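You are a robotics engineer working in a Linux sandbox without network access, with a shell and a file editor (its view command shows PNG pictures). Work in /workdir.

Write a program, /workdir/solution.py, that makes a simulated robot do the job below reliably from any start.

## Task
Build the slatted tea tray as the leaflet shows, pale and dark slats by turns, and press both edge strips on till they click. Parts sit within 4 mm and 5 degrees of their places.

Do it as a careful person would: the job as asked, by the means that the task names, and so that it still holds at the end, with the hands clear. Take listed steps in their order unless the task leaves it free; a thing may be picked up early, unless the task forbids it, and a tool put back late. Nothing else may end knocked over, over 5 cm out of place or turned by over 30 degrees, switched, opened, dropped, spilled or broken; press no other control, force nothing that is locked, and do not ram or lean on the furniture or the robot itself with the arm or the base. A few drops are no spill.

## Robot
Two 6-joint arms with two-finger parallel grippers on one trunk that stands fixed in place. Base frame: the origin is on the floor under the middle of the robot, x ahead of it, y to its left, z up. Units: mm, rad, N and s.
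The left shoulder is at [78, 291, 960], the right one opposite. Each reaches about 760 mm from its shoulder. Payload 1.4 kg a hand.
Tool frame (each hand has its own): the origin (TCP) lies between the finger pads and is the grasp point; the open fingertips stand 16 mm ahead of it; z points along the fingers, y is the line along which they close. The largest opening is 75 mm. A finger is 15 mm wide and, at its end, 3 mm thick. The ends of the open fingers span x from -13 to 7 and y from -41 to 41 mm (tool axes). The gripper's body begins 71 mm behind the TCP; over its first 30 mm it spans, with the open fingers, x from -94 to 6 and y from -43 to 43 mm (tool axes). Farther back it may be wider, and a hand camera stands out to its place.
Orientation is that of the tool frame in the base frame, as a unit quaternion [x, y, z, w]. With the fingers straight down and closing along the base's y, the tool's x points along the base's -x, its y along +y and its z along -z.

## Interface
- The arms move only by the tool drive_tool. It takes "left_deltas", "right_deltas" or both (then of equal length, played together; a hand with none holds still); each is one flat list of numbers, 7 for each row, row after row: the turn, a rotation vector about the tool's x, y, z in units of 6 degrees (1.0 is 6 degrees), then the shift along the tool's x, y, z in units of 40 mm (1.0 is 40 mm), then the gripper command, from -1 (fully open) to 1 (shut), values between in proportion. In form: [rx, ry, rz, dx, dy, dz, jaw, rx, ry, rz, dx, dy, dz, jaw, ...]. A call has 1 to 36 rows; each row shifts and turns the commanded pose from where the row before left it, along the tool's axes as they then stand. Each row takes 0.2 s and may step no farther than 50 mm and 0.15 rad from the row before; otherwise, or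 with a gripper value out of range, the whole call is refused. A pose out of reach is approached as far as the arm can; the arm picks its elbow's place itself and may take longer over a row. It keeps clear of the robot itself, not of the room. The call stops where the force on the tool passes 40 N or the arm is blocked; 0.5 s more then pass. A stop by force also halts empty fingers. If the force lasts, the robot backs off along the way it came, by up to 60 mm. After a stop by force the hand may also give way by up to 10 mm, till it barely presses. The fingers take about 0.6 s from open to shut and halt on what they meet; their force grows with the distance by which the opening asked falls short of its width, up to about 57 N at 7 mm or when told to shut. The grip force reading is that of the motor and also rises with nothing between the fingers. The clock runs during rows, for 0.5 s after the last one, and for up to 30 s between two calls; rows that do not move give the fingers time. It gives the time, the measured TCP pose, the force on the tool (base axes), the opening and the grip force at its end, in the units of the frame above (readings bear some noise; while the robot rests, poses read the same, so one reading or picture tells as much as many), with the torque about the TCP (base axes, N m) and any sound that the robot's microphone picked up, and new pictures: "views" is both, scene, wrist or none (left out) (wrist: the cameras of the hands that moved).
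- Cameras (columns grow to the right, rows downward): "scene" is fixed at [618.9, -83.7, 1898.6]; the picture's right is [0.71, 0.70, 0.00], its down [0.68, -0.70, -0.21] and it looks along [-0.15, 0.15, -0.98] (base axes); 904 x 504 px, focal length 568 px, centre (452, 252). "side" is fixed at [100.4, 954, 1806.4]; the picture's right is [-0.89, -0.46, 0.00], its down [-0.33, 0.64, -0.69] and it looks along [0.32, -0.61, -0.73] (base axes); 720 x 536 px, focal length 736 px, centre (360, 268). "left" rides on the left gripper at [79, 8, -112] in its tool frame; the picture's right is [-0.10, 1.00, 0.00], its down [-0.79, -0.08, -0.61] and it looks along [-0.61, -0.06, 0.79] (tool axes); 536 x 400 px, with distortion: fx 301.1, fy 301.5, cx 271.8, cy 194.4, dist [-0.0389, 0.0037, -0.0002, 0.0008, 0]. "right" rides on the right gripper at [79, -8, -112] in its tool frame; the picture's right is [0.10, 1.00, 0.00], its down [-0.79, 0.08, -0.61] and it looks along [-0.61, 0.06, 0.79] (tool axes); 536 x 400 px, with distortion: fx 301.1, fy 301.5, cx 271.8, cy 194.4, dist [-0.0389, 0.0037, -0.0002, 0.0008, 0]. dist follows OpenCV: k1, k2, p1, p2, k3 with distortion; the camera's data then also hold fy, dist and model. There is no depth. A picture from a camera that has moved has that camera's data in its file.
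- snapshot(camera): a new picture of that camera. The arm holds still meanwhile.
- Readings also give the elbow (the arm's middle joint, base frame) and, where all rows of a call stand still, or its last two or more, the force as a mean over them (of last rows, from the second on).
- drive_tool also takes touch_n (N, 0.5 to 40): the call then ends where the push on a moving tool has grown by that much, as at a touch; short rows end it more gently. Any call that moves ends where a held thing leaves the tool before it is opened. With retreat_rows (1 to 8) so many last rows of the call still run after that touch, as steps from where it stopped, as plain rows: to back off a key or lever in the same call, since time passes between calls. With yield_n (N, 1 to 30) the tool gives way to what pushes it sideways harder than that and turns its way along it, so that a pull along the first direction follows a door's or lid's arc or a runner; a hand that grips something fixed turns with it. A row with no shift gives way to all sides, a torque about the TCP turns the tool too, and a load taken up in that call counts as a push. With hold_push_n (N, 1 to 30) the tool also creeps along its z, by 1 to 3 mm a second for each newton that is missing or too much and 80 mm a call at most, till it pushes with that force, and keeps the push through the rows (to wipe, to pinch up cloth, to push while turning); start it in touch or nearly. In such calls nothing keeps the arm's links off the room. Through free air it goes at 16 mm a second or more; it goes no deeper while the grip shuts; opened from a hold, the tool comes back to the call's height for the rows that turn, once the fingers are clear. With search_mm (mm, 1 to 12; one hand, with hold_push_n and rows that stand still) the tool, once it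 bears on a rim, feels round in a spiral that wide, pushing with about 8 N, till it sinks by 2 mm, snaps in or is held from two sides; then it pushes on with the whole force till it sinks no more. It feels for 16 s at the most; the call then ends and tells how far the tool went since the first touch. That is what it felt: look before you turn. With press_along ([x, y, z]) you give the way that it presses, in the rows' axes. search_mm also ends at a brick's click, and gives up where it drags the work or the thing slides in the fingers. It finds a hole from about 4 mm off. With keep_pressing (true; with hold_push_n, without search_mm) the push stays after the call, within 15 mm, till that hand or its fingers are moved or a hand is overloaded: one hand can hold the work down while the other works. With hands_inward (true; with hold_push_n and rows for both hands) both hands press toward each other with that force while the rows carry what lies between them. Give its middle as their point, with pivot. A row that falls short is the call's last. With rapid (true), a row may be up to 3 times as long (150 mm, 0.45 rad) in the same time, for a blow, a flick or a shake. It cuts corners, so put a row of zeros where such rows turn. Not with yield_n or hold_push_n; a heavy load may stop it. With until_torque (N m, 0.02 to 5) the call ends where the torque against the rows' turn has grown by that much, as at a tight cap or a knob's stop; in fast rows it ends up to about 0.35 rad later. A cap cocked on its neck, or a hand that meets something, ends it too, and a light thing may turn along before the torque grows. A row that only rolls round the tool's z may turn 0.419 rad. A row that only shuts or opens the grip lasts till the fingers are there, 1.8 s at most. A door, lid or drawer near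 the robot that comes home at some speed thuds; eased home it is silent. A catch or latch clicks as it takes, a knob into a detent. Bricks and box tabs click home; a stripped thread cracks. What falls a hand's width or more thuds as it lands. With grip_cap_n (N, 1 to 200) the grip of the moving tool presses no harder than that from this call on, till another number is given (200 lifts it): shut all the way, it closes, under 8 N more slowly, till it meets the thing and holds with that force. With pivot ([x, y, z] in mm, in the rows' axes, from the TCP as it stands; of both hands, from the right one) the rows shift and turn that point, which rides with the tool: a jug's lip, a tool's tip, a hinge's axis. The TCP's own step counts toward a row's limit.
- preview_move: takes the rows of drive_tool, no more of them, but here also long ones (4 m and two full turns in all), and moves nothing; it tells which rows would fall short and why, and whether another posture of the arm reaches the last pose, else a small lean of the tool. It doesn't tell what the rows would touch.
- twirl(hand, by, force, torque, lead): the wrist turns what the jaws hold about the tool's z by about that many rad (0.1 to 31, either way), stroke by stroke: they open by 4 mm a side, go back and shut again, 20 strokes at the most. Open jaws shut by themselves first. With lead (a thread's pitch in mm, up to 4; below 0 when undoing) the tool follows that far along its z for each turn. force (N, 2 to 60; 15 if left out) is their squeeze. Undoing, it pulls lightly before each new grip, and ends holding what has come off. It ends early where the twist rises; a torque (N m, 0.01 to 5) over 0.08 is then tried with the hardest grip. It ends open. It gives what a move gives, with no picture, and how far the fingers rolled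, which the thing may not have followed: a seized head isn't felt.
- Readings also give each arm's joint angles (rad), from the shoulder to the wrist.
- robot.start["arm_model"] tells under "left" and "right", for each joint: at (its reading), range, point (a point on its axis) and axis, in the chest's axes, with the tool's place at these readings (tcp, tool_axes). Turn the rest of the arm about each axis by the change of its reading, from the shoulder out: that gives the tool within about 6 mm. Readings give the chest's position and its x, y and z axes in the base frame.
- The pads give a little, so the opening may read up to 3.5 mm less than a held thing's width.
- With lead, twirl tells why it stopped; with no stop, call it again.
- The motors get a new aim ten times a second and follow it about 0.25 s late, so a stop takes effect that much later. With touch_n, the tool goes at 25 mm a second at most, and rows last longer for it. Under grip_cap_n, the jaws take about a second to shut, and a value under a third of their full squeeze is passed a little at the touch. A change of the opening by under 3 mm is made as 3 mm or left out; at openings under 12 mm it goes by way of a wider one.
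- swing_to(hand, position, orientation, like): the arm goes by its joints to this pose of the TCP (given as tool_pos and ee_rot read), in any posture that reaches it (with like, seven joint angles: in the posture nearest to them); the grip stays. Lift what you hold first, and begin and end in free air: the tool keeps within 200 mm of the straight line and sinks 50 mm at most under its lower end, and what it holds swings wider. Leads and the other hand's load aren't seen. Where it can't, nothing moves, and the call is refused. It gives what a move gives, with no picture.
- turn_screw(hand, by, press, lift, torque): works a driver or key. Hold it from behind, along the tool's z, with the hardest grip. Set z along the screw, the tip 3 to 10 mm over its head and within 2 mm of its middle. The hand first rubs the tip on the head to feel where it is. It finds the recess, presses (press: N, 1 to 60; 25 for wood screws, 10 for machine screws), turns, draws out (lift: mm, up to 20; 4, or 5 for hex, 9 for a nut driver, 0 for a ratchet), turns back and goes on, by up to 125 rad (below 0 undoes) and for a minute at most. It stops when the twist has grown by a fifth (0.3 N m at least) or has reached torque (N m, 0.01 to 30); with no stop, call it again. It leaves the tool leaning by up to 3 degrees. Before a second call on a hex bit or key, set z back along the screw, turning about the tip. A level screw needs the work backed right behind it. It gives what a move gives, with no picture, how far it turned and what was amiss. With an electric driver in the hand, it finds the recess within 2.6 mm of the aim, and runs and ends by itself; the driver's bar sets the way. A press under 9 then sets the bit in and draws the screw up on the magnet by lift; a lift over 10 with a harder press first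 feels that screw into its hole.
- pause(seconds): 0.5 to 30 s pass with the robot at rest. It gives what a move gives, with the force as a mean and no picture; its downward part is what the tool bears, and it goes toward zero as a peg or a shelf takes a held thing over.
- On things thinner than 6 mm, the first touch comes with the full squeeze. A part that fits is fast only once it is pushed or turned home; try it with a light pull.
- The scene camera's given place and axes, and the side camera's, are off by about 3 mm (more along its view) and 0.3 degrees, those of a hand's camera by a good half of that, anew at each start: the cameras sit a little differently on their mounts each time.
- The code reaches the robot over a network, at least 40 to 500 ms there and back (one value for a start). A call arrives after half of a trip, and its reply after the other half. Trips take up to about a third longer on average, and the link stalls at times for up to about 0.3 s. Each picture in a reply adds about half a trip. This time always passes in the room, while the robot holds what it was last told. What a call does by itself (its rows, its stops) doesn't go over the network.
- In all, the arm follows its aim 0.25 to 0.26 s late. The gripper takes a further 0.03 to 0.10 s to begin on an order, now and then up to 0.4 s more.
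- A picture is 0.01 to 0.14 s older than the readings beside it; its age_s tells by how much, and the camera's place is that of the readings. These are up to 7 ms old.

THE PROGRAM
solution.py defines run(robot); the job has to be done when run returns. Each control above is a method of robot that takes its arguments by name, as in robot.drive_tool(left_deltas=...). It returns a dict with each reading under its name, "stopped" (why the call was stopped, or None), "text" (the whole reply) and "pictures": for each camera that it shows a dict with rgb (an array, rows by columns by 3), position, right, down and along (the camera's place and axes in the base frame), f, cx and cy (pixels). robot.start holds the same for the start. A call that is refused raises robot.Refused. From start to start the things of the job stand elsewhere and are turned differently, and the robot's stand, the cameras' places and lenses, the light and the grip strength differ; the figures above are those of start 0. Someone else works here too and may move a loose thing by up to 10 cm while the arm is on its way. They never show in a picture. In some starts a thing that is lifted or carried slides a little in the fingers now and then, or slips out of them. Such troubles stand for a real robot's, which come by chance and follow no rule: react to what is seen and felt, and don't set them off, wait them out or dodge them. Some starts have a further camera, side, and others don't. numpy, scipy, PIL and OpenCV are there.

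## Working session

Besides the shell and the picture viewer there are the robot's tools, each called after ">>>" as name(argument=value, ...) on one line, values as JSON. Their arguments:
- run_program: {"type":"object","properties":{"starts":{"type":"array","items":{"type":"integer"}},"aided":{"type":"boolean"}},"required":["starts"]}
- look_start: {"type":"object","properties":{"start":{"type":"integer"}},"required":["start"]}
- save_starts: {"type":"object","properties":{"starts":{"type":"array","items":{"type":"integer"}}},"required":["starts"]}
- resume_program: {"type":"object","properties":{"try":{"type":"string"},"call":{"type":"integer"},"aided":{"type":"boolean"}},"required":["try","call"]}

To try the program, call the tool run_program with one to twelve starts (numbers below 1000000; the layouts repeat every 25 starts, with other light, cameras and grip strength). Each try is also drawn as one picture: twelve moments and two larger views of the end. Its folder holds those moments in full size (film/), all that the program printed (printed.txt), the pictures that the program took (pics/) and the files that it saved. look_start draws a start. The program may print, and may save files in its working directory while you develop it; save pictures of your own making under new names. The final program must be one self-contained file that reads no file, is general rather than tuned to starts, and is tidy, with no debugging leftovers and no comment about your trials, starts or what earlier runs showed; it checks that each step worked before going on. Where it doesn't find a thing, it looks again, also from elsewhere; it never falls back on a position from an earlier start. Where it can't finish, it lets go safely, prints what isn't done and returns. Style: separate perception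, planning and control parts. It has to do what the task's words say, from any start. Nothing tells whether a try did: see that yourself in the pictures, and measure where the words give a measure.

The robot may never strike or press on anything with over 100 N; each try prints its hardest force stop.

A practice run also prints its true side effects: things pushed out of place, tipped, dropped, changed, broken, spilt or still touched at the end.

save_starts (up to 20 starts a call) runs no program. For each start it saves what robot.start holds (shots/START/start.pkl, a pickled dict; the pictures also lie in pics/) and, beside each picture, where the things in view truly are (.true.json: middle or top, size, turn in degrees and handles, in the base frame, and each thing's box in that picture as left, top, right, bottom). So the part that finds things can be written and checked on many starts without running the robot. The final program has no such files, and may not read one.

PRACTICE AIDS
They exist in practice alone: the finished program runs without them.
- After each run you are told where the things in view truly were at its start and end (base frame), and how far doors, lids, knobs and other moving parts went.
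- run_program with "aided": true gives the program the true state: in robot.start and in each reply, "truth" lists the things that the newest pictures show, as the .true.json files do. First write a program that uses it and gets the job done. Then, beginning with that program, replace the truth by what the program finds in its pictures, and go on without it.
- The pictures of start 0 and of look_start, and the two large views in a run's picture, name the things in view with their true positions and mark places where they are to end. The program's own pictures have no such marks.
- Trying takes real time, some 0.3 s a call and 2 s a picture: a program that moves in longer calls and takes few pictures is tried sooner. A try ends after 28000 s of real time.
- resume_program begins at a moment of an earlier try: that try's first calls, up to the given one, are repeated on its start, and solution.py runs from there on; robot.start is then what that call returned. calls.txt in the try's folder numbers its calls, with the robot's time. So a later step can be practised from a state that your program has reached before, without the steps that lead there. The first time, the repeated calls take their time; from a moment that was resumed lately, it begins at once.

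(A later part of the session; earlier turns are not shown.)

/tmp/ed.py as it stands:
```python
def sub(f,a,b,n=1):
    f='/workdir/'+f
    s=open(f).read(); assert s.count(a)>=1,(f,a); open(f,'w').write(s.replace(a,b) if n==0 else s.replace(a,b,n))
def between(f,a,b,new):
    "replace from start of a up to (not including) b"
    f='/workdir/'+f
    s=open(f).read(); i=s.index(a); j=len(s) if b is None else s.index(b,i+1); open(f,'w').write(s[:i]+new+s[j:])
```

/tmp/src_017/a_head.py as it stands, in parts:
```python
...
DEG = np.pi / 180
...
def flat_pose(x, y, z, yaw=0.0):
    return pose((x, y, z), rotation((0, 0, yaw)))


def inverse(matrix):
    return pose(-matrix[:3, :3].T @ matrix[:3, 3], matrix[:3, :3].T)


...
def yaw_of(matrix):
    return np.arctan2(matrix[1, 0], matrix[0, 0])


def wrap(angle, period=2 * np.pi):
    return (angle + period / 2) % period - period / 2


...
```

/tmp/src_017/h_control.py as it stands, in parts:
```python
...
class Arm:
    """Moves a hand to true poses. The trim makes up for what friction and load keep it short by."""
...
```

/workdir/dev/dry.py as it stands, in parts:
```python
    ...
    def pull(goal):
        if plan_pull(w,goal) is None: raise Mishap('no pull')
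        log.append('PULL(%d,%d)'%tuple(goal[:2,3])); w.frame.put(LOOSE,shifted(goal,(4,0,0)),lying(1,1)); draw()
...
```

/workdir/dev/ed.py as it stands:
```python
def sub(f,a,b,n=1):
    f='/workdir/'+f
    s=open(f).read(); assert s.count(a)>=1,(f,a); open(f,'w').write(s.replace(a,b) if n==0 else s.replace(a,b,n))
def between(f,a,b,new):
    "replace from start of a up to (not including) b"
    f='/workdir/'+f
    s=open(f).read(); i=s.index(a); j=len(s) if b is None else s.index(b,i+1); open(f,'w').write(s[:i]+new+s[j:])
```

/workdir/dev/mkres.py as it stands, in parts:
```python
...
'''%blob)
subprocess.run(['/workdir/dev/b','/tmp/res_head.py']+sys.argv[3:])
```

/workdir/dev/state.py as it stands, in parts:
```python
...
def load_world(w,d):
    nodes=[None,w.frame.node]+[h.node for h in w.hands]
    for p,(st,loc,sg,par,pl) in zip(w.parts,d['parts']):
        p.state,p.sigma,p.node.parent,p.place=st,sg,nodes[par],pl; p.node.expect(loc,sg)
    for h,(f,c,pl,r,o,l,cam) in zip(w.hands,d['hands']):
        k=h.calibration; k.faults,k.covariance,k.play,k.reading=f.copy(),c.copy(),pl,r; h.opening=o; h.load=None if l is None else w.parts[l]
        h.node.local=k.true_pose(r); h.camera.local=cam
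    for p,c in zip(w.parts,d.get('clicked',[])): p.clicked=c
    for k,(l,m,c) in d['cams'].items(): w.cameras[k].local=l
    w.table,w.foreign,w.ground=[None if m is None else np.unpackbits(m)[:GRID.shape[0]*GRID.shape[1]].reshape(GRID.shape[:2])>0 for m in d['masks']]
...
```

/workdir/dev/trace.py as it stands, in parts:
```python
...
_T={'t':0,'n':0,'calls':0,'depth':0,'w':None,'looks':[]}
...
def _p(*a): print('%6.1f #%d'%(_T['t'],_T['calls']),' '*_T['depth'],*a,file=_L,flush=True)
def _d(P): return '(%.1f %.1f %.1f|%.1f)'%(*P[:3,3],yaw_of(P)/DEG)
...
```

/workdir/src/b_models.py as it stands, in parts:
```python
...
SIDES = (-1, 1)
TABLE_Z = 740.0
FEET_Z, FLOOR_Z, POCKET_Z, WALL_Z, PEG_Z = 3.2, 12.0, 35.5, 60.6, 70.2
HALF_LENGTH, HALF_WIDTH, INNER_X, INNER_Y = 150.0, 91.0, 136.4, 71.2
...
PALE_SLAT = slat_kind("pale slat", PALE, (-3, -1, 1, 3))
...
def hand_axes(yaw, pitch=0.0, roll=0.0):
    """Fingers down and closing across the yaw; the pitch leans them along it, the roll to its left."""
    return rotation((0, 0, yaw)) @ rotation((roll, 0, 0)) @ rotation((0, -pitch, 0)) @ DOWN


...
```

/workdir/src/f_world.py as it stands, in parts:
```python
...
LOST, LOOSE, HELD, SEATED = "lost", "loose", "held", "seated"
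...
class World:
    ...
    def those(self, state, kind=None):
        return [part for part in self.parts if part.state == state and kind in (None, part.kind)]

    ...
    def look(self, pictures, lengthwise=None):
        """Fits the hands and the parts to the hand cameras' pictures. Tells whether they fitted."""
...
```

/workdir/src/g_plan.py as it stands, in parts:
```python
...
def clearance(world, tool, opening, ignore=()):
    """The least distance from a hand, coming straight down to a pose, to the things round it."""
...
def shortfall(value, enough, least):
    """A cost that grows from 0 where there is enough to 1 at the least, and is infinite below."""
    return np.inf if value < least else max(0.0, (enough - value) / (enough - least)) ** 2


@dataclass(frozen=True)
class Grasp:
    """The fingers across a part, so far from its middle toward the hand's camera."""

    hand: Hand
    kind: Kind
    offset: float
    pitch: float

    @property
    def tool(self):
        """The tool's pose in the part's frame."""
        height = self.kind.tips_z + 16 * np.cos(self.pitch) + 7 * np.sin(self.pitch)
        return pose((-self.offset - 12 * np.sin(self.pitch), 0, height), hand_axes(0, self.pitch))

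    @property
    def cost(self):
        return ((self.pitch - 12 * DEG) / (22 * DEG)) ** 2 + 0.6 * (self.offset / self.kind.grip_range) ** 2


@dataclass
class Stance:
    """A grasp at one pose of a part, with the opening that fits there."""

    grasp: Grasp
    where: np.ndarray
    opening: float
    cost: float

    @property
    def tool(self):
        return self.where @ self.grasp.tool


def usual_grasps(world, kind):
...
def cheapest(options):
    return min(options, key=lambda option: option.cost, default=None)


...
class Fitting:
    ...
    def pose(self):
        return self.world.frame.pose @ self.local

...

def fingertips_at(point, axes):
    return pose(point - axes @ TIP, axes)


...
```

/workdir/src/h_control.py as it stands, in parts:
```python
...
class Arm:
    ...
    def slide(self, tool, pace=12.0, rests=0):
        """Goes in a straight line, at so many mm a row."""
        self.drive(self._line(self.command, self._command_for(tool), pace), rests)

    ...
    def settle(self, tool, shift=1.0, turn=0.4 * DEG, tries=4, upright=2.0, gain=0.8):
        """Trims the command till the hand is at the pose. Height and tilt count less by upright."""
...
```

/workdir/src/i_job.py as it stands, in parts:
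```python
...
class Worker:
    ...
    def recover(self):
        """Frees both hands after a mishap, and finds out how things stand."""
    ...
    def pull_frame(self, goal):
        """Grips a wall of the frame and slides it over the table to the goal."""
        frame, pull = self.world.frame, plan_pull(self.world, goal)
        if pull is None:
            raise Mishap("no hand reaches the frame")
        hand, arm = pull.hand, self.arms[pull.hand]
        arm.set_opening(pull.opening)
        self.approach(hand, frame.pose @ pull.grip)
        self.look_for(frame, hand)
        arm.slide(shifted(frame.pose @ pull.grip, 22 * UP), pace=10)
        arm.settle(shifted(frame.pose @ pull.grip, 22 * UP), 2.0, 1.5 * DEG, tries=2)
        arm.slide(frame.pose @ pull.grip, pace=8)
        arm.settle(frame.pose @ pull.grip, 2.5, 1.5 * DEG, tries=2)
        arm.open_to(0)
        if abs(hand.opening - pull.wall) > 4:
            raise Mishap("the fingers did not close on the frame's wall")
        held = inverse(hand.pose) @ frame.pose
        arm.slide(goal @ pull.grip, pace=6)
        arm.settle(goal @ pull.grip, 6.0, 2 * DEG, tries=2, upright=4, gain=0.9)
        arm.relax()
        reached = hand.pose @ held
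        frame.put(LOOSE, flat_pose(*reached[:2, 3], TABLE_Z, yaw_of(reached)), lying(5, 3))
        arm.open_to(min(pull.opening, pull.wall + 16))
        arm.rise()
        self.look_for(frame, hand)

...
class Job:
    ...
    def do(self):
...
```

```bash
cd /workdir && rm -f look*.jpg a.png b.png m?.png && sed -i "s/p.state,p.sigma,p.node.parent,p.place=st,sg,nodes\[par\],pl;/p.state,p.sigma,p.node.parent,p.place=st,sg,nodes[par],pl; p.confirmed=True;/" dev/state.py && grep -n "carry_out\|press_strip\|pull_frame" runs/019_start47/trace.txt | tail -8; grep -n "carry_out edge" -B4 runs/019_start47/trace.txt | tail -14 | cut -c1-200; cat dev/summ.py; sed -n 1,3p runs/019_start47/calls.txt
```

```text
427: 799.4 #438  carry_out dark slat(644.2 -156.2 739.9|-39.7) right off58 p32 open42 ->(382.0 -158.0 740.0|-15.0) plNone c2.8/0.0
451: 834.5 #459  carry_out dark slat(381.3 -155.0 740.0|-14.5) right off0 p15 open42 ->(423.2 47.1 788.5|-0.6) pl1 c0.0/0.1
541:1032.2 #545  carry_out dark slat(529.4 -255.8 740.0|88.7) right off0 p30 open42 ->(424.1 121.2 788.5|-0.7) pl0 c0.0/0.0
594:1138.9 #594  carry_out dark slat(490.1 -140.4 740.0|14.9) right off7 p30 open42 ->(423.7 121.0 788.5|-0.6) pl0 c0.0/0.0
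622:1189.7 #623  carry_out edge strip(508.7 345.6 739.9|-0.4) left off0 p10 open48 ->(347.0 47.9 800.8|-90.7) pl0 c0.0/0.0
649:1237.4 #654  press_strip edge strip(346.8 48.6 802.9|-90.7)
661:1259.3 #665  carry_out edge strip(489.7 398.9 739.9|0.5) left off20 p15 open48 ->(499.4 47.0 801.0|-90.7) pl1 c0.0/0.0
696:1315.1 #703  press_strip edge strip(499.2 46.7 802.7|-90.5)
123- 255.7 #133   LOOK 27 ok l[-0.1  1.1  0.3][ 0.1 -0.  -0.1] M100 fr88
124: 255.7 #133  carry_out edge strip(315.7 61.0 740.0|-90.2) left off0 p15 open48 ->(490.0 400.0 740.0|0.0) plNone c0.0/0.0
--
618-1186.3 #618   . r [413.  121.1 804.8] e [ 0.3 -1.6  4.1] [-0.5 -0.4  0. ] F [-5.4 -8.1  0.5] o22.9 [ 0.4  0.2 -0.6  0.4 -0.1 -0. ]
619-1187.9 #619   . r [413.2 121.8 803.8] e [ 0.6 -1.   3.1] [-0.3 -0.4  0.1] F [0.3 1.7 0.6] o31.9 
620-1189.7 #620   . r [412.4 120.2 834.3] e [-0.4 -3.  -6.7] [-0.5  0.7  0.2] F [-6.4 -9.6 -1.6] o31.9 
621-1189.7 #623   LOOK 113 ok r[-0.2 -0.4  0.1][-0.   0.1  0. ] l[-0.1 -0.  -0.2][0. 0. 0.] seat[ 0.3  0.3 -0.1  0.3  0.4 -0.4] M89 fr93
622:1189.7 #623  carry_out edge strip(508.7 345.6 739.9|-0.4) left off0 p10 open48 ->(347.0 47.9 800.8|-90.7) pl0 c0.0/0.0
--
657-1254.4 #662   . l [342.2  50.1 827.6] e [ 2.5 -0.8 40.7] [-0.5 -0.4 -0. ] F [-1.   0.4 20.5] o0.0  HEARD snap
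658-1255.8 #663   . l [342.2  50.  827.4] e [ 2.3 -0.9 46.5] [-0.5 -0.4 -0. ] F [-2.7  1.9 25.2] o0.0 
659-1258.2 #664   . l [339.9  51.6 841.5] e [ 0.1  0.2 -4.9] [0.5 0.8 0. ] F [-0.6 -0.6 -2.3] o0.0 
660-1259.3 #665   . l [340.2  51.1 841.2] e [ 2.4 -1.8  0.2] [-0.2 -0.1 -0.1] F [ 2.5 -1.8  2.2] o0.0 
661:1259.3 #665  carry_out edge strip(489.7 398.9 739.9|0.5) left off20 p15 open48 ->(499.4 47.0 801.0|-90.7) pl1 c0.0/0.0
import sys,glob,re
for run in sys.argv[1:]:
  for d in sorted(glob.glob('/workdir/runs/%s*'%run)):
    print('==',d.split('/')[-1]); cur=None
    def flush():
        if cur: print('L%d %s | %ds c%d in%d w%d lk%s%s %s'%(cur['l'],cur['h'],cur['t1']-cur['t'],cur['c'],cur['i'],cur['w'],cur['k0'],'-%d'%cur['k'] if cur['k'] else '',cur['x']))
    n=0
    for l in open(d+'/trace.txt'):
        if not l.strip(): continue
        n+=1; m=re.match(r' *([\d.]+) #(\d+) ( *)(.*)',l)
        if not m: continue
        t,body=float(m[1]),re.sub(r' +',' ',m[4]).replace('[ ','[').replace(' ]',']')
        if len(m[3])<=1 and re.match('carry_out|pull_frame|hook|press_strip|recover|survey|look_round',body):
            flush(); body=re.sub(r'\.\d\b','',body).replace('carry_out ','').replace(' 740|','|'); body=re.sub(r' open\d+| c\d.*|edge |drip ','',body)
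            cur=dict(h=body,t=t,t1=t,c=0,i=0,w=0,k=0,k0='',x='',l=n); continue
        if not cur: continue
        cur['t1']=t
        if body.startswith('.'):
            cur['c']+=1
            if 'HEARD' in body: cur['x']+=' '+body.split('HEARD ')[1].upper()
        elif body.startswith('_work_in'): cur['i']+=1
        elif body.startswith('follow'): cur['w']+=1
        elif body.startswith('SLID'): cur['x']+=' '+re.sub(r'\.\d','',body)
        elif body.startswith('LOOK'):
            cur['k']=int(body.split()[1]); cur['k0']=cur['k0'] or cur['k']
            if 'FAILED' in body: cur['x']+=' FAILED%d'%cur['k']
            s=re.search(r'seat\[[^\]]*\]',body)
            if s and 'seat' not in cur['x']:
                v=[abs(float(x)) for x in s[0][5:-1].split()]
                if max(v)>2: cur['x']+=' '+s[0]
        elif body.startswith('MISHAP'): cur['x']+=' !'+body[7:60]
    flush()
1 7.5 s drive_tool
2 11.4 s drive_tool
3 11.7 s snapshot
```

```bash
cd /workdir && cat > /tmp/x.py <<'EOF'
def go(job):
    w=job.worker; w.calibrated=True; W=job.world
    w.look(*W.hands)
    for k in range(4):
        fr=W.frame.pose
        _p('frame',_d(fr))
        if fr[0,3]>505 and abs(wrap(yaw_of(fr)-90*DEG,np.pi))<12*DEG: break
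        yaw=yaw_of(fr)+wrap(90*DEG-yaw_of(fr),np.pi)
        global plan_pull
        keep=plan_pull
        def pp(world,goal):
            o=cheapest
            return keep(world,goal)
        try: w.pull_frame(flat_pose(min(fr[0,3]+100,522),fr[1,3],TABLE_Z,yaw))
        except Mishap as e: print(e); w.recover()
    _p('frame',_d(W.frame.pose))
    job.do()
EOF
python3 dev/mkres.py 019_start47 113 /tmp/x.py && python3 dev/lint.py | head -30
```

```text
2399 lines
unused ['_', '__getattr__', '__len__', 'pp', 'told']
undefined []
_after_drive {'r', 'w'}
go {'o', 'k'}
pp {'o'}
long [503, 509, 706, 782, 1077, 1363, 1437, 1513, 1545, 1590, 1973, 2237, 2238, 2246, 2250, 2258, 2266, 2272, 2273, 2290, 2296, 2320, 2338, 2349, 2362, 2368, 2373]
```

>>> resume_program(try="019_start47", call=620)

```text
start 47: the program ran to its end; ended at 1229 s after 18 calls; force stops 0; side effects: none; picture: runs/029_start47/film.png
truly, at the start (base frame, mm): tea tray frame middle [572.0, 61.0, 775.0], turned -90.0 degrees; drip pan middle [462.0, 394.0, 751.0], turned 5.0 degrees; notched bearer middle [521.0, 287.0, 750.0], turned -1.0 degrees; notched bearer middle [529.0, 242.0, 750.0], turned 2.0 degrees; pale slat middle [333.0, -220.0, 746.0], turned -97.0 degrees; dark slat middle [554.0, -219.0, 746.0], turned -88.0 degrees; pale slat middle [397.0, -255.0, 746.0], turned -84.0 degrees; dark slat middle [645.0, -155.0, 746.0], turned 140.0 degrees; pale slat middle [454.0, -230.0, 746.0], turned -93.0 degrees; dark slat middle [795.0, -273.0, 746.0], turned 83.0 degrees; pale slat middle [500.0, -255.0, 746.0], turned 87.0 degrees; edge strip middle [337.0, 33.0, 746.0], turned -94.0 degrees; edge strip middle [421.0, 17.0, 746.0], turned -101.0 degrees
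truly, at the end (base frame, mm): tea tray frame middle [446.0, 49.0, 775.0], turned -96.0 degrees; drip pan middle [444.0, 49.0, 763.0], turned -96.0 degrees; notched bearer middle [486.0, 46.0, 786.0], turned -96.0 degrees; notched bearer middle [406.0, 54.0, 786.0], turned -96.0 degrees; pale slat middle [433.0, -60.0, 794.0], turned 174.0 degrees; dark slat middle [437.0, -23.0, 794.0], turned -6.0 degrees; pale slat middle [449.0, 86.0, 794.0], turned -6.0 degrees; dark slat middle [445.0, 50.0, 794.0], turned 174.0 degrees; pale slat middle [457.0, 160.0, 794.0], turned 174.0 degrees; dark slat middle [453.0, 124.0, 794.0], turned -6.0 degrees; pale slat middle [441.0, 14.0, 794.0], turned -6.0 degrees; edge strip middle [493.0, 400.0, 746.0], turned 0.0 degrees; edge strip middle [512.0, 346.0, 746.0], turned 0.0 degrees; short upright middle [457.0, 530.0, 790.0], turned -90.0 degrees; tall upright middle [553.0, 530.0, 826.0], turned -90.0 degrees; leaflet middle [820.0, 36.0, 873.0], turned -90.0 degrees
left arm: stopped in row 6 (left hand): the arm was blocked; the commanded pose is now the measured one
EXC Mishap('left arm: out of reach')
```

```bash
cd /workdir && cut -c1-220 runs/029_start47/trace.txt | head -40
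```

```text
1191.1 #4  LOOK 1 ok l[-0.   0.1 -0.2][ 0.   0.1 -0. ] r[-0.2 -0.5 -0. ][0.  0.1 0. ] fr90
1191.1 #4  frame (423.1 46.9 740.3|-90.7)
1191.1 #4  pull_frame (522.0 46.9 740.0|-90.0)
1203.8 #6   . r [ 177.7 -521.   988.4] e [-0.8 -0.8 -1.1] [ 0.4 -0.6 -0.1] F [ 1.8 -0.8  0.2] o31.9 
1209.0 #7   . l [422.6 188.5 842.8] e [-2.6 -1.6  0.5] [-0.4  0.1 -1. ] F [-1.8  1.4  0.5] o21.8 
1209.0 #8   LOOK 2 ok l[-0.3 -0.6 -0. ][-0.1 -0.1 -0. ] fr91
1211.4 #9   . l [423.2 187.8 827.4] e [-1.2 -2.2  2.4] [-0.4 -0.4 -0.6] F [ 1.3 -0.3  0.9] o21.8 
1212.4 #10   . l [422.8 188.6 823. ] e [-2.3 -2.7  0.2] [-0.3  0.1 -0.9] F [-6.8  2.5  0.3] o21.8 
1213.5 #11   . l [424.  189.  823.9] e [-2.3 -3.2 -0.4] [-0.2  0.1 -0.9] F [ 7.4 -0.9 -0.9] o21.8 
1215.1 #12   . l [425.4 188.4 805.1] e [-0.9 -3.5  2.7] [-0.4 -0.4 -0.7] F [ 5.5 -1.6  0.3] o21.8 
1216.8 #13   . l [425.2 189.6 804.8] e [-1.  -2.1  2.4] [-0.3 -0.2 -0.6] F [-2.7  0.9  1. ] o13.8 
1221.2 #14   . l [464.3 189.6 805. ] e [-58.8  -1.6   5.8] [ 0.9 12.6 -5.5] F [-13.3   1.8   2.2] o13.9 
1223.5 #15   . l [466.6 189.3 804.4] e [-108.5   -2.5    7.4] [ 2.1 23.7 -8.9] F [-19.    1.    8.3] o13.9 
1225.6 #16    MISHAP left arm: stopped in row 6 (left hand): the arm was blocked; the commanded pose is now the measured one
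1225.6 #16  recover
1226.6 #17   . l [461.8 190.1 805.2] e [ 0.8 -0.7 -0.1] [-0.  -0.2 -0. ] F [-5.7  2.5  0.5] o13.8 
1228.7 #18    MISHAP left arm: out of reach
1228.7 #18  Traceback (most recent call last):
  File "solution.py", line 2395, in go
    try: w.pull_frame(flat_pose(min(fr[0,3]+100,522),fr[1,3],TABLE_Z,yaw))
         ~~~~~~~~~~~~^^^^^^^^^^^^^^^^^^^^^^^^^^^^^^^^^^^^^^^^^^^^^^^^^^^^^
  File "solution.py", line 2282, in g
    try: r=f(self,*a,**k)
           ~^^^^^^^^^^^^^
  File "solution.py", line 2064, in pull_frame
    arm.settle(goal @ pull.grip, 6.0, 2 * DEG, tries=2, upright=4, gain=0.9)
    ~~~~~~~~~~^^^^^^^^^^^^^^^^^^^^^^^^^^^^^^^^^^^^^^^^^^^^^^^^^^^^^^^^^^^^^^
  File "solution.py", line 1729, in settle
    self.drive(self._line(self.command, self._reachable(nudged(self.command, gain * miss)), 10))
    ~~~~~~~~~~^^^^^^^^^^^^^^^^^^^^^^^^^^^^^^^^^^^^^^^^^^^^^^^^^^^^^^^^^^^^^^^^^^^^^^^^^^^^^^^^^^
  File "solution.py", line 2282, in g
    try: r=f(self,*a,**k)
           ~^^^^^^^^^^^^^
  File "solution.py", line 1642, in drive
    self._call(self.robot.drive_tool, **{self.hand.name + "_deltas": deltas}, views="none")
    ~~~~~~~~~~^^^^^^^^^^^^^^^^^^^^^^^^^^^^^^^^^^^^^^^^^^^^^^^^^^^^^^^^^^^^^^^^^^^^^^^^^^^^^
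  File "solution.py", line 1665, in _call
    raise Mishap(f"{hand.name} arm: {trouble}")
<run_path>.Mishap: left arm: stopped in row 6 (left hand): the arm was blocked; the commanded pose is now the measured one
```

```bash
cd /workdir && grep -A14 "  pull_frame" runs/019_start47/trace.txt | cut -c1-160 | head -36; grep -A12 "  pull_frame" runs/019_start45/trace.txt | cut -c1-160 | tail -12
```

```text
 135.9 #62  pull_frame (498.2 54.7 740.0|-90.0)
 142.1 #63   . l [488.6  57.2 847.8] e [-0.2 -1.6  4.3] [ 0.2 -0.3  0. ] F [-13.2   6.5  -1.2] o40.2 
 142.1 #65   LOOK 15 ok l[-0.3 -0.6  0.2][ 0.  -0.1  0.1] fr97 da74
 145.7 #66   . l [491.1  57.8 805.4] e [ 2.3 -1.6  5.6] [ 0.  -0.6  0.3] F [0.9 0.1 0.9] o40.2 
 146.7 #67   . l [488.   60.  798.6] e [ 0.9 -1.   3.6] [ 0.3 -0.6  0. ] F [ 1.7 -2.   1.7] o40.2 
 148.4 #68   . l [489.2  59.8 798.1] e [ 2.1 -1.2  3. ] [ 0.  -0.9  0.2] F [ 1.2 -1.3  0.4] o19.9 
 151.8 #69   . l [442.1  57.7 798.2] e [26.   0.3  2.2] [-1.2 -4.6  0.4] F [ 7.7 -1.1  0. ] o19.9 
 153.5 #70   . l [424.3  54.3 798.3] e [30.8 -0.1  1.5] [-1.8 -5.3  1.5] F [3.7 2.9 0.4] o19.9 
 154.7 #71   . l [417.   53.1 798.7] e [30.1 -1.5  0.9] [-2.2 -5.6  1.6] F [6.3 3.  0.9] o19.9 
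 156.5 #72   . l [419.6  52.4 798.4] e [ 2.6 -0.4 -0.4] [-0.2 -0.5  0.3] F [ 1.7 -0.2  0.9] o19.9 
 158.2 #73   . l [419.6  52.3 798.6] e [ 2.6 -0.5 -0.3] [-0.2 -0.5  0.2] F [ 0.6 -0.9 -0.6] o35.9 
 159.8 #74   . l [418.3  53.1 837.8] e [-1.1  1.2 -5.5] [ 0.2  0.5 -0. ] F [-1.7  1.4 -1.3] o35.9 
 159.8 #76   LOOK 16 ok l[0.  0.8 0.4][ 0.1 -0.  -0.1] fr97
 159.8 #76  carry_out drip pan(458.6 393.0 740.0|5.3) left off8 p15 open28 ->(501.5 52.9 752.0|-89.5) pl0 c0.0/0.0
 168.8 #77   . l [448.1 389.3 843.1] e [ 0.4 -1.1 -0.6] [-0.1  0.2 -0.5] F [ 0.1 -0.8 -1. ] o27.9 
--
 289.8 #152  pull_frame (422.0 51.6 740.0|-90.0)
 295.4 #153   . l [423.3  53.4 844.6] e [1.8 0.9 1.2] [ 0.1 -0.1  0.4] F [1.6 0.5 1.4] o40.2 
 295.4 #155   LOOK 32 ok l[-1.1  0.6  0.8][-0.1 -0.  -0. ] fr97
 298.8 #156   . l [424.1  51.  803.7] e [ 3.5 -1.   3.9] [-0.1 -0.1  0.4] F [0.3 0.9 1.4] o40.2 
 299.8 #157   . l [421.4  51.6 799. ] e [ 3.6 -1.   2.4] [-0.1 -0.1  0.6] F [ 2.1 -0.5  1.5] o40.2 
 301.4 #158   . l [421.8  51.7 799.2] e [ 4.  -0.9  2.6] [-0.  -0.2  0.4] F [-0.6  1.2 -0.7] o19.9 
 305.3 #159   . l [364.2  50.  799.6] e [26.1 -3.   2.3] [-1.1 -4.2  0.5] F [ 8.8 -1.9 -0.3] o19.9 
 306.9 #160   . l [350.2  49.9 799.7] e [33.4 -4.4  2.7] [-1.7 -5.9  1.3] F [ 9.6 -1.3 -0.2] o19.9 
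 308.0 #161   . l [341.6  49.2 799.6] e [33.3 -6.5  2.9] [-2.4 -5.8  1. ] F [1.8 4.4 0.3] o19.9 
 310.0 #162   . l [343.7  47.7 799.7] e [ 2.2 -1.  -0. ] [-0.1 -0.1 -0.2] F [-0.3  0.6  0.4] o19.9 
 311.6 #163   . l [343.4  47.8 799.4] e [ 2.2 -0.6 -0.3] [-0.2 -0.1  0. ] F [ 1.4 -1.7  0.4] o35.9 
 313.3 #164   . l [343.2  47.8 839.4] e [ 0.2  0.3 -3.8] [ 0.6  0.5 -0. ] F [-0.1  0.6 -1. ] o35.9 
 313.3 #166   LOOK 33 ok l[-0.5 -0.3  1.1][-0.1  0.   0.2] fr97
 313.3 #166  carry_out bearer(526.3 241.3 740.0|2.5) left off0 p10 open30 ->(383.7 47.3 775.5|-90.8) pl0 c0.0/0.0
 320.0 #167   . l [525.1 237.5 845.2] e [ 1.8 -2.1  1. ] [-0.1 -0.2 -0.7] F [-4.3  0.6 -0.8] o29.8 
 281.6 #167   . l [478.   94.5 846.3] e [1.3 1.4 2.7] [-0.1 -0.   0.4] F [1.4 0.  1.7] o40.3 
 281.6 #169   LOOK 33 ok l[-0.6  0.4  0.4][-0.1 -0.  -0.1] fr95 pa64
 283.9 #170   . l [478.1  94.1 804.2] e [1.4 0.9 4.5] [-0.3 -0.1  0.4] F [0.6 0.2 0.3] o40.3 
 284.9 #171   . l [476.3  93.6 797.7] e [0.8 1.  1.6] [-0.1  0.2  0.3] F [-9.1  4.6  1.7] o40.3 
 286.3 #172   . l [475.7  93.2 797.5] e [0.3 0.6 1.4] [-0.1  0.3  0.1] F [ 2.  -0.6 -0.4] o19.8 
 291.3 #173   . l [377.4  91.8 797.6] e [22.  -1.3  1.9] [-1.1 -3.4  0.3] F [ 8.3 -1.   0.1] o19.8 
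 292.4 #174   . l [358.8  90.9 798.1] e [22.2 -3.5  0.5] [-1.8 -3.7  0.4] F [12.8 -2.9 -0.5] o19.8 
 293.8 #175   . l [360.9  90.7 797.9] e [ 2.5  0.7 -0.3] [-0.1 -0.2  0. ] F [ 0.7 -0.3  0.2] o19.8 
 295.2 #176   . l [359.5  90.9 798.2] e [1.5 1.2 0.1] [-0.2  0.1  0.1] F [ 1.4 -1.4 -0.4] o35.9 
 296.6 #177   . l [358.   94.  842.5] e [-1.5  3.1 -0.9] [0.3 0.5 0. ] F [ 2.2 -2.6 -3.3] o35.9 
 296.6 #179   LOOK 34 ok l[-0.4 -0.2  0.9][-0.1  0.   0.3] fr97
 296.6 #179  carry_out bearer(499.1 332.4 740.0|0.1) left off0 p10 open30 ->(484.2 90.4 775.5|-90.3) pl0 c0.0/0.0
```

```bash
cd /workdir && cat runs/029_start47/calls.txt | tail -5; cat >> dev/trace.py <<'EOF'
_cl=Arm._call
def _call(self,control,**k):
    try: return _cl(self,control,**k)
    except Mishap as e:
        r=_T.get('reply')
        if r: _p('TEXT',' | '.join(l for l in r['text'].split('\n') if not l.startswith(('left_','right_','chest')) or l.startswith(self.hand.name+'_joint') or l.startswith(self.hand.name+'_tool'))[:700])
        raise
Arm._call=_call
EOF
python3 dev/mkres.py 019_start47 113 /tmp/x.py
```

```text
634 1221.2 s drive_tool
635 1223.5 s drive_tool
636 1225.6 s drive_tool
637 1226.6 s drive_tool
638 1228.7 s drive_tool
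2407 lines
```

>>> resume_program(try="019_start47", call=620)

```text
start 47: the program ran to its end; ended at 1265 s after 34 calls; force stops 0; side effects: none; picture: runs/030_start47/film.png
truly, at the start (base frame, mm): tea tray frame middle [572.0, 61.0, 775.0], turned -90.0 degrees; drip pan middle [462.0, 394.0, 751.0], turned 5.0 degrees; notched bearer middle [521.0, 287.0, 750.0], turned -1.0 degrees; notched bearer middle [529.0, 242.0, 750.0], turned 2.0 degrees; pale slat middle [333.0, -220.0, 746.0], turned -97.0 degrees; dark slat middle [554.0, -219.0, 746.0], turned -88.0 degrees; pale slat middle [397.0, -255.0, 746.0], turned -84.0 degrees; dark slat middle [645.0, -155.0, 746.0], turned 140.0 degrees; pale slat middle [454.0, -230.0, 746.0], turned -93.0 degrees; dark slat middle [795.0, -273.0, 746.0], turned 83.0 degrees; pale slat middle [500.0, -255.0, 746.0], turned 87.0 degrees; edge strip middle [337.0, 33.0, 746.0], turned -94.0 degrees; edge strip middle [421.0, 17.0, 746.0], turned -101.0 degrees
truly, at the end (base frame, mm): tea tray frame middle [445.0, 49.0, 775.0], turned -96.0 degrees; drip pan middle [443.0, 48.0, 763.0], turned -96.0 degrees; notched bearer middle [485.0, 45.0, 786.0], turned -96.0 degrees; notched bearer middle [405.0, 54.0, 786.0], turned -96.0 degrees; pale slat middle [432.0, -60.0, 794.0], turned 173.0 degrees; dark slat middle [436.0, -23.0, 794.0], turned -6.0 degrees; pale slat middle [448.0, 86.0, 794.0], turned -6.0 degrees; dark slat middle [444.0, 49.0, 794.0], turned 173.0 degrees; pale slat middle [456.0, 160.0, 794.0], turned 174.0 degrees; dark slat middle [453.0, 123.0, 794.0], turned -6.0 degrees; pale slat middle [440.0, 13.0, 794.0], turned -6.0 degrees; edge strip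 middle [493.0, 400.0, 746.0], turned 0.0 degrees; edge strip middle [512.0, 346.0, 746.0], turned 0.0 degrees; short upright middle [457.0, 530.0, 790.0], turned -90.0 degrees; tall upright middle [553.0, 530.0, 826.0], turned -90.0 degrees; leaflet middle [820.0, 36.0, 873.0], turned -90.0 degrees
left arm: stopped in row 6 (left hand): the arm was blocked; the commanded pose is now the measured one
left arm: stopped in row 7 (left hand): the arm was blocked; the commanded pose is now the measured one
EXC Mishap('left arm: out of reach')
```

```bash
cd /workdir && grep -v "^ \+\(File\|~\|try\|self\|arm\|raise\|\^\)" runs/030_start47/trace.txt | cut -c1-750 | sed -n 10,50p
```

```text
1215.7 #12   . l [424.6 189.6 804.2] e [-0.6 -1.7  3.2] [ 0.1 -0.2 -0.4] F [-1.5  0.   1.1] o13.8 
1220.2 #13   . l [462.7 189.2 804.3] e [-59.2   0.1   6.5] [ 1.1 12.9 -5.1] F [-12.2   2.1   3.8] o13.9 
1222.4 #14   . l [466.5 189.2 803.7] e [-108.8   -0.8    7.4] [ 2.2 24.  -8.6] F [-12.9  -0.8   9.6] o13.9 
1224.4 #15    TEXT t: 1224.4 | left_tool_pos: [461.0, 193.5, 808.5] | left_joint angles: [0.253, 1.0, 0.0, 1.054, 1.208, 1.587, 0.119] | left joints allow a turn about the tool's z of: [2.269, -1.92] | stops so far: 1 | stopped in row 6 (left hand): the arm was blocked; the commanded pose is now the measured one
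1224.4 #15    MISHAP left arm: stopped in row 6 (left hand): the arm was blocked; the commanded pose is now the measured one
1224.4 #15  recover
1225.5 #16   . l [461.  189.9 804.5] e [ 1.4 -0.2 -1.3] [-0.  -0.2 -0. ] F [-0.9  1.   0.7] o13.8 
1227.1 #17   . l [465.7 188.7 803.6] e [ 5.9 -1.9 -2.4] [ 0.2 -1.6  1.3] F [-2.3  0.8 -0.2] o25.8 
1228.8 #18   . l [472.1 188.  835.6] e [ 6.6 -0.6 -7.2] [ 0.6 -1.7  2. ] F [ 6.5 -1.7 -1.5] o25.8 
1229.8 #19   . r [ 175.4 -520.4  987. ] e [-1.6  0.5 -1.4] [ 0.2 -0.4  0.1] F [ 1.2 -1.   1.4] o31.9 
1230.9 #20   . r [ 174.  -520.1  985.9] e [-1.4  0.3 -1. ] [ 0.3 -0.3 -0.1] F [ 2.7 -5.3  2.1] o31.9 
1230.9 #20   survey
1237.5 #21    . l [168.2 509.  977.4] e [ -9.3 -11.8 -12.6] [ 0.5 -2.1  2.1] F [0.7 0.8 0.1] o25.8 
1237.5 #23    SURVEY frame(442.5 48.8 740.0|-96.3) seated edge strip(508.7 345.8 739.9|-0.2) edge strip(490.0 399.6 739.9|0.0) seated seated seated seated seated seated seated seated seated
1237.5 #23  frame (442.5 48.8 740.0|-96.3)
1237.5 #23  pull_frame (522.0 48.8 740.0|-90.0)
1247.5 #24   . l [457.6 193.8 844.9] e [-1.3  0.8  1.6] [-0.1  0.1  0.1] F [-3.9  1.3  0.3] o21.8 
1247.5 #25   LOOK 3 ok l[-0.4 -0.  -0.4][-0.1  0.   0. ] fr92*
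1249.9 #26   . l [459.4 188.8 829.1] e [ 1.3 -0.7  4.4] [-0.2 -0.3  0.2] F [ 0.6 -0.4  2.2] o21.8 
1251.1 #27   . l [457.6 188.4 824.7] e [ 0.6 -1.5  3.7] [-0.1 -0.5  0. ] F [ 0.9 -0.8  0.6] o21.8 
1252.8 #28   . l [457.8 188.4 803.7] e [ 0.9 -1.5  4.7] [-0.1 -0.4  0. ] F [-0.4 -0.1  2.5] o21.8 
1254.4 #29   . l [458.  189.5 803.3] e [ 1.1 -0.2  4.4] [ 0.2 -0.4  0.1] F [-0.5 -0.1  0.2] o13.8 
1257.7 #30   . l [462.3 189.5 803.3] e [-57.5  -0.2   7.3] [ 1.2 12.7 -4.6] F [-12.9   1.9   3. ] o13.9 
1259.9 #31   . l [466.  190.  802.8] e [-107.6   -2.     7.4] [ 2.3 23.9 -8.4] F [-16.7  -0.2   9.7] o13.9 
1262.1 #32    TEXT t: 1262.1 | left_tool_pos: [460.6, 194.0, 807.5] | left_joint angles: [0.251, 0.998, 0.0, 1.059, 1.203, 1.583, 0.117] | left joints allow a turn about the tool's z of: [2.269, -1.92] | stops so far: 2 | stopped in row 7 (left hand): the arm was blocked; the commanded pose is now the measured one
1262.1 #32    MISHAP left arm: stopped in row 7 (left hand): the arm was blocked; the commanded pose is now the measured one
1262.1 #32  recover
1263.1 #33   . l [460.5 190.2 804.1] e [ 1.2 -0.6 -0.5] [-0.  -0.2 -0. ] F [-3.8  1.  -0.6] o13.8 
1265.2 #34    TEXT t: 1265.2 | left_tool_pos: [460.4, 192.8, 807.4] | left_joint angles: [0.253, 0.998, 0.0, 1.061, 1.201, 1.581, 0.113] | left hand out of reach, approached as far as the arm can: row 1 (row 1: the arm can't take that pose from this posture; short by 0.0 mm and 0.052 rad) | left joints allow a turn about the tool's z of: [2.269, -1.92] | stops so far: 2
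1265.2 #34    MISHAP left arm: out of reach
1265.2 #34  Traceback (most recent call last):
<run_path>.Mishap: left arm: stopped in row 7 (left hand): the arm was blocked; the commanded pose is now the measured one

During handling of the above exception, another exception occurred:

Traceback (most recent call last):
<run_path>.Mishap: left arm: out of reach
```

```bash
cd /workdir && cat > /tmp/e1.py <<'EOF'
import sys; sys.path.insert(0,'/workdir/dev')
from ed import *
between('src/g_plan.py','@dataclass\nclass Pull:','def fingertips_at(','''@dataclass
class Pull:
    """A grip on a wall of the frame, in the frame's axes, and the pose to which it draws the frame."""

    hand: Hand
    grip: np.ndarray
    wall: float
    opening: float
    goal: np.ndarray
    cost: float


def plan_pull(world, goal):
    """The best way to draw the frame toward a goal: by a long wall, or end by end if slats are in the way."""
    now, holds, options = world.frame.pose, [], []
    for side, along in itertools.product(SIDES, (-30, 0, 30)):
        hold = flat_pose(along, side * (INNER_Y + HALF_WIDTH) / 2, WALL_Z - 1)
        holds.append((hold, HALF_WIDTH - INNER_Y, 10, goal, (along / 30) ** 2))
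    for end in SIDES:
        hold, pivot = flat_pose(end * (INNER_X + HALF_LENGTH) / 2, 0, WALL_Z + 2, 90 * DEG), pose((-end * 110, 0, 0))
        way = (inverse(now) @ goal @ hold)[1, 3]
        swung = now @ pivot @ flat_pose(0, 0, 0, end * np.clip(way, -60, 60) / 253) @ inverse(pivot)
        holds.append((hold, HALF_LENGTH - INNER_X, 4, swung, 30 - abs(way) / 10))
    for (hold, wall, gap, where, cost), hand in itertools.product(holds, world.hands):
        for turn, pitch in itertools.product((0, np.pi), (10, 18, 25, 32)):
            grip, opening = hold @ pose(axes=hand_axes(turn, pitch * DEG)), wall + 2 * gap
            room = min(hand.room(now @ grip), hand.room(where @ grip))
            if room > 4 and clearance(world, now @ grip, opening, [world.frame]) > 2:
                total = cost + 2 * shortfall(room, 22, 4) + (pitch / 30) ** 2
                options.append(Pull(hand, grip, wall, opening, where, total))
    return cheapest(options)


''')
sub('src/i_job.py','''        arm.slide(goal @ pull.grip, pace=6)
        arm.settle(goal @ pull.grip, 6.0,''','''        arm.slide(pull.goal @ pull.grip, pace=6)
        arm.settle(pull.goal @ pull.grip, 6.0,''')
sub('src/i_job.py','slides it over the table to the goal','slides it over the table toward the goal')
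EOF
python3 /tmp/e1.py; cat > /tmp/x.py <<'EOF'
def go(job):
    w=job.worker; w.calibrated=True; W=job.world
    w.look(*W.hands)
    for k in range(5):
        fr=W.frame.pose
        _p('frame',_d(fr))
        if fr[0,3]>505 and abs(wrap(yaw_of(fr)-90*DEG,np.pi))<12*DEG: break
        yaw=yaw_of(fr)+wrap(90*DEG-yaw_of(fr),np.pi)
        try: w.pull_frame(flat_pose(522,fr[1,3],TABLE_Z,yaw))
        except Mishap as e: print(e); w.recover()
    _p('frame',_d(W.frame.pose))
    job.do()
EOF
python3 dev/mkres.py 019_start47 113 /tmp/x.py
```

```text
2409 lines
```

>>> resume_program(try="019_start47", call=620)

```text
start 47: the program ran to its end; ended at 1578 s after 229 calls; force stops 0; side effects: none; picture: runs/031_start47/film.png
truly, at the start (base frame, mm): tea tray frame middle [572.0, 61.0, 775.0], turned -90.0 degrees; drip pan middle [462.0, 394.0, 751.0], turned 5.0 degrees; notched bearer middle [521.0, 287.0, 750.0], turned -1.0 degrees; notched bearer middle [529.0, 242.0, 750.0], turned 2.0 degrees; pale slat middle [333.0, -220.0, 746.0], turned -97.0 degrees; dark slat middle [554.0, -219.0, 746.0], turned -88.0 degrees; pale slat middle [397.0, -255.0, 746.0], turned -84.0 degrees; dark slat middle [645.0, -155.0, 746.0], turned 140.0 degrees; pale slat middle [454.0, -230.0, 746.0], turned -93.0 degrees; dark slat middle [795.0, -273.0, 746.0], turned 83.0 degrees; pale slat middle [500.0, -255.0, 746.0], turned 87.0 degrees; edge strip middle [337.0, 33.0, 746.0], turned -94.0 degrees; edge strip middle [421.0, 17.0, 746.0], turned -101.0 degrees
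truly, at the end (base frame, mm): tea tray frame middle [469.0, 57.0, 775.0], turned -94.0 degrees; drip pan middle [467.0, 57.0, 763.0], turned -93.0 degrees; notched bearer middle [509.0, 55.0, 786.0], turned -94.0 degrees; notched bearer middle [429.0, 60.0, 786.0], turned -94.0 degrees; pale slat middle [462.0, -53.0, 794.0], turned 176.0 degrees; dark slat middle [464.0, -16.0, 794.0], turned -4.0 degrees; pale slat middle [471.0, 94.0, 794.0], turned -4.0 degrees; dark slat middle [469.0, 58.0, 794.0], turned 176.0 degrees; pale slat middle [474.0, 168.0, 794.0], turned 176.0 degrees; dark slat middle [472.0, 131.0, 794.0], turned -3.0 degrees; pale slat middle [467.0, 21.0, 794.0], turned -4.0 degrees; edge strip middle [545.0, 53.0, 807.0], turned -94.0 degrees; edge strip middle [393.0, 62.0, 807.0], turned -94.0 degrees; short upright middle [457.0, 530.0, 790.0], turned -90.0 degrees; short upright middle [457.0, 590.0, 790.0], turned -90.0 degrees; short upright middle [457.0, 650.0, 790.0], turned -90.0 degrees
The tray is built.
```

```bash
cd /workdir && grep " frame (\|pull_frame\|MISHAP\|press_strip" runs/031_start47/trace.txt | cut -c1-120; grep "o13\.[789] $" runs/031_start47/trace.txt | cut -c1-130 | head -14
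```

```text
1191.1 #4  frame (423.1 46.9 740.3|-90.7)
1191.1 #4  pull_frame (522.0 46.9 740.0|-90.0)
1215.1 #17  frame (441.0 49.4 740.0|-79.6)
1215.1 #17  pull_frame (522.0 49.4 740.0|-90.0)
1241.5 #32  frame (460.5 51.9 740.0|-92.6)
1241.5 #32  pull_frame (522.0 51.9 740.0|-90.0)
1262.5 #45  frame (488.2 54.9 740.0|-77.3)
1262.5 #45  pull_frame (522.0 54.9 740.0|-90.0)
1283.4 #58  frame (512.8 58.7 740.0|-92.1)
1283.4 #58  frame (512.8 58.7 740.0|-92.1)
1298.2 #62  pull_frame (420.8 58.7 740.0|-90.0)
1324.2 #75  pull_frame (418.9 54.6 740.0|-90.0)
1401.2 #123  press_strip edge strip(390.7 60.8 802.9|-93.3)
1512.9 #196  press_strip edge strip(543.2 51.4 802.2|-93.4)
1203.6 #10   . r [421.4 -96.7 803.9] e [1.3 0.3 7.4] [ 0.  -0.9 -0.4] F [-4.3 -1.7  0.8] o13.8 
1206.6 #11   . r [455.2 -95.2 804. ] e [-24.1  -4.8   7.6] [-0.7  5.  -5.3] F [-14.1  -4.2   1.5] o13.9 
1208.3 #12   . r [467.3 -92.4 803.8] e [-35.3  -6.4   8.3] [-0.8  7.8 -5.9] F [-9.3 -1.6  2.8] o13.9 
1209.7 #13   . r [470.3 -91.7 803.8] e [-44.6  -7.9   9.1] [-0.7 10.1 -6.3] F [0.3 3.5 7.1] o13.9 
1211.8 #14   . r [468.4 -92.  804. ] e [-1.8 -0.2  0.3] [-0.1  0.1 -1.3] F [ 1.   0.3 -1.1] o13.9 
1230.6 #25   . l [415.7 190.  802.7] e [-1.  -2.5  2.9] [-0.1 -0.2 -0.6] F [-0.3 -0.7  1.4] o13.8 
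1233.7 #26   . l [445.9 194.3 802.8] e [-30.2  -2.5   4.2] [0.1 5.8 4.8] F [-7.1 -0.4  3.7] o13.9 
1235.3 #27   . l [469.  194.4 802.2] e [-33.5  -2.3   2.9] [-0.5  6.7  4.1] F [-4.6 -1.1  3.6] o13.9 
1236.3 #28   . l [469.6 194.7 802.1] e [-38.3  -1.8   2.5] [-0.7  8.   4. ] F [-13.3   1.1   2.8] o13.9 
1238.2 #29   . l [468.1 194.3 802.3] e [-1.7 -1.3  0.4] [-0.   0.1  0.2] F [ 4.2 -0.1  0.3] o13.8 
1251.6 #38   . r [455.  -91.5 803.9] e [ 2.2 -0.8  7.7] [ 0.1 -0.8 -0.4] F [2.  1.  1.2] o13.8 
1254.7 #39   . r [486.9 -90.  804.1] e [-24.6  -4.5   8.1] [-0.6  5.  -5.6] F [-7.7 -1.8  1.8] o13.9 
1257.8 #41   . r [521.2 -85.2 802.6] e [-25.1  -3.9   9.1] [ 0.   5.6 -3.5] F [-12.8  -4.8   4.2] o13.9 
1259.4 #42   . r [520.5 -84.9 804.1] e [-0.9  1.   1.5] [ 0.2 -0.4 -0.3] F [13.2  6.1  0.2] o13.9 
```

```bash
cd /workdir && cat > /tmp/e1.py <<'EOF'
import sys; sys.path.insert(0,'/workdir/dev')
from ed import *
sub('src/g_plan.py','''    for side, along in itertools.product(SIDES, (-30, 0, 30)):
        hold = flat_pose''','''    for side, along in () if world.those(SEATED, PALE_SLAT) else itertools.product(SIDES, (-30, 0, 30)):
        hold = flat_pose''')
sub('src/g_plan.py','by a long wall, or end by end if slats are in the way.','by a long wall, or end by end once slats are in it.')
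EOF
python3 /tmp/e1.py; python3 dev/build.py; python3 dev/lint.py; awk 'length>120 {print FILENAME": "FNR": "$0}' src/*.py
```

```text
2240 lines
unused ['_', '__len__', 'run']
undefined []
long [503, 509, 706, 782, 1077, 1363, 1437, 1552, 1597, 1980]
src/c_fit.py: 185:         peaks = (middle >= response[:, :-2]) & (middle > response[:, 2:]) & (middle > 0.1) & (middle * size[:, None] > 5)
src/c_fit.py: 191:         self.weights = (score.max(axis=1) > 0) * np.minimum(spacing / 6, 1) * np.clip(response[rows, best] * size / 30, 0, 1)
src/d_survey.py: 76:             alike = middle & (np.abs(miss[..., 1]) < tolerance) & (np.abs(miss[..., 0] - miss[..., 2]) < tolerance / 2.5)
src/e_kinematics.py: 18:         self.rest = pose(np.add(model["tcp"], chest), Rotation.from_matrix(np.transpose(model["tool_axes"])).as_matrix())
src/f_world.py: 175:             for part, where in zip(lost, top.find(kind, len(lost), self.known(), self.table, materials) if lost else ()):
src/g_plan.py: 185:     seats = [next(each for each in seats if each.grasp.pitch == pitch) for pitch in {seat.grasp.pitch for seat in seats}]
src/g_plan.py: 259:             start, goal = np.where(inside, self.entry - self.STEP - 1, self.entry + 4), np.full(2, self.entry - self.STEP)
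src/g_plan.py: 374:               for share, reach, cost in ((0, np.clip(radius - 460, 50, 130), 6 * slant ** 2), (0.35, 80, 1.5), (0.75, 60, 2))]
src/g_plan.py: 419:             for x, aside, height, yaw, pitch in ((390, 130, 200, 30, 10), (420, 230, 150, 85, 15), (500, 270, 200, 0, 25))]
src/i_job.py: 192:         self.let_go(hand, transfer.leave.opening).put(SEATED, rest, spread((1.5, 1.0, 2.0), (1.5, 1.0, 0.7)), world.frame.node)
```

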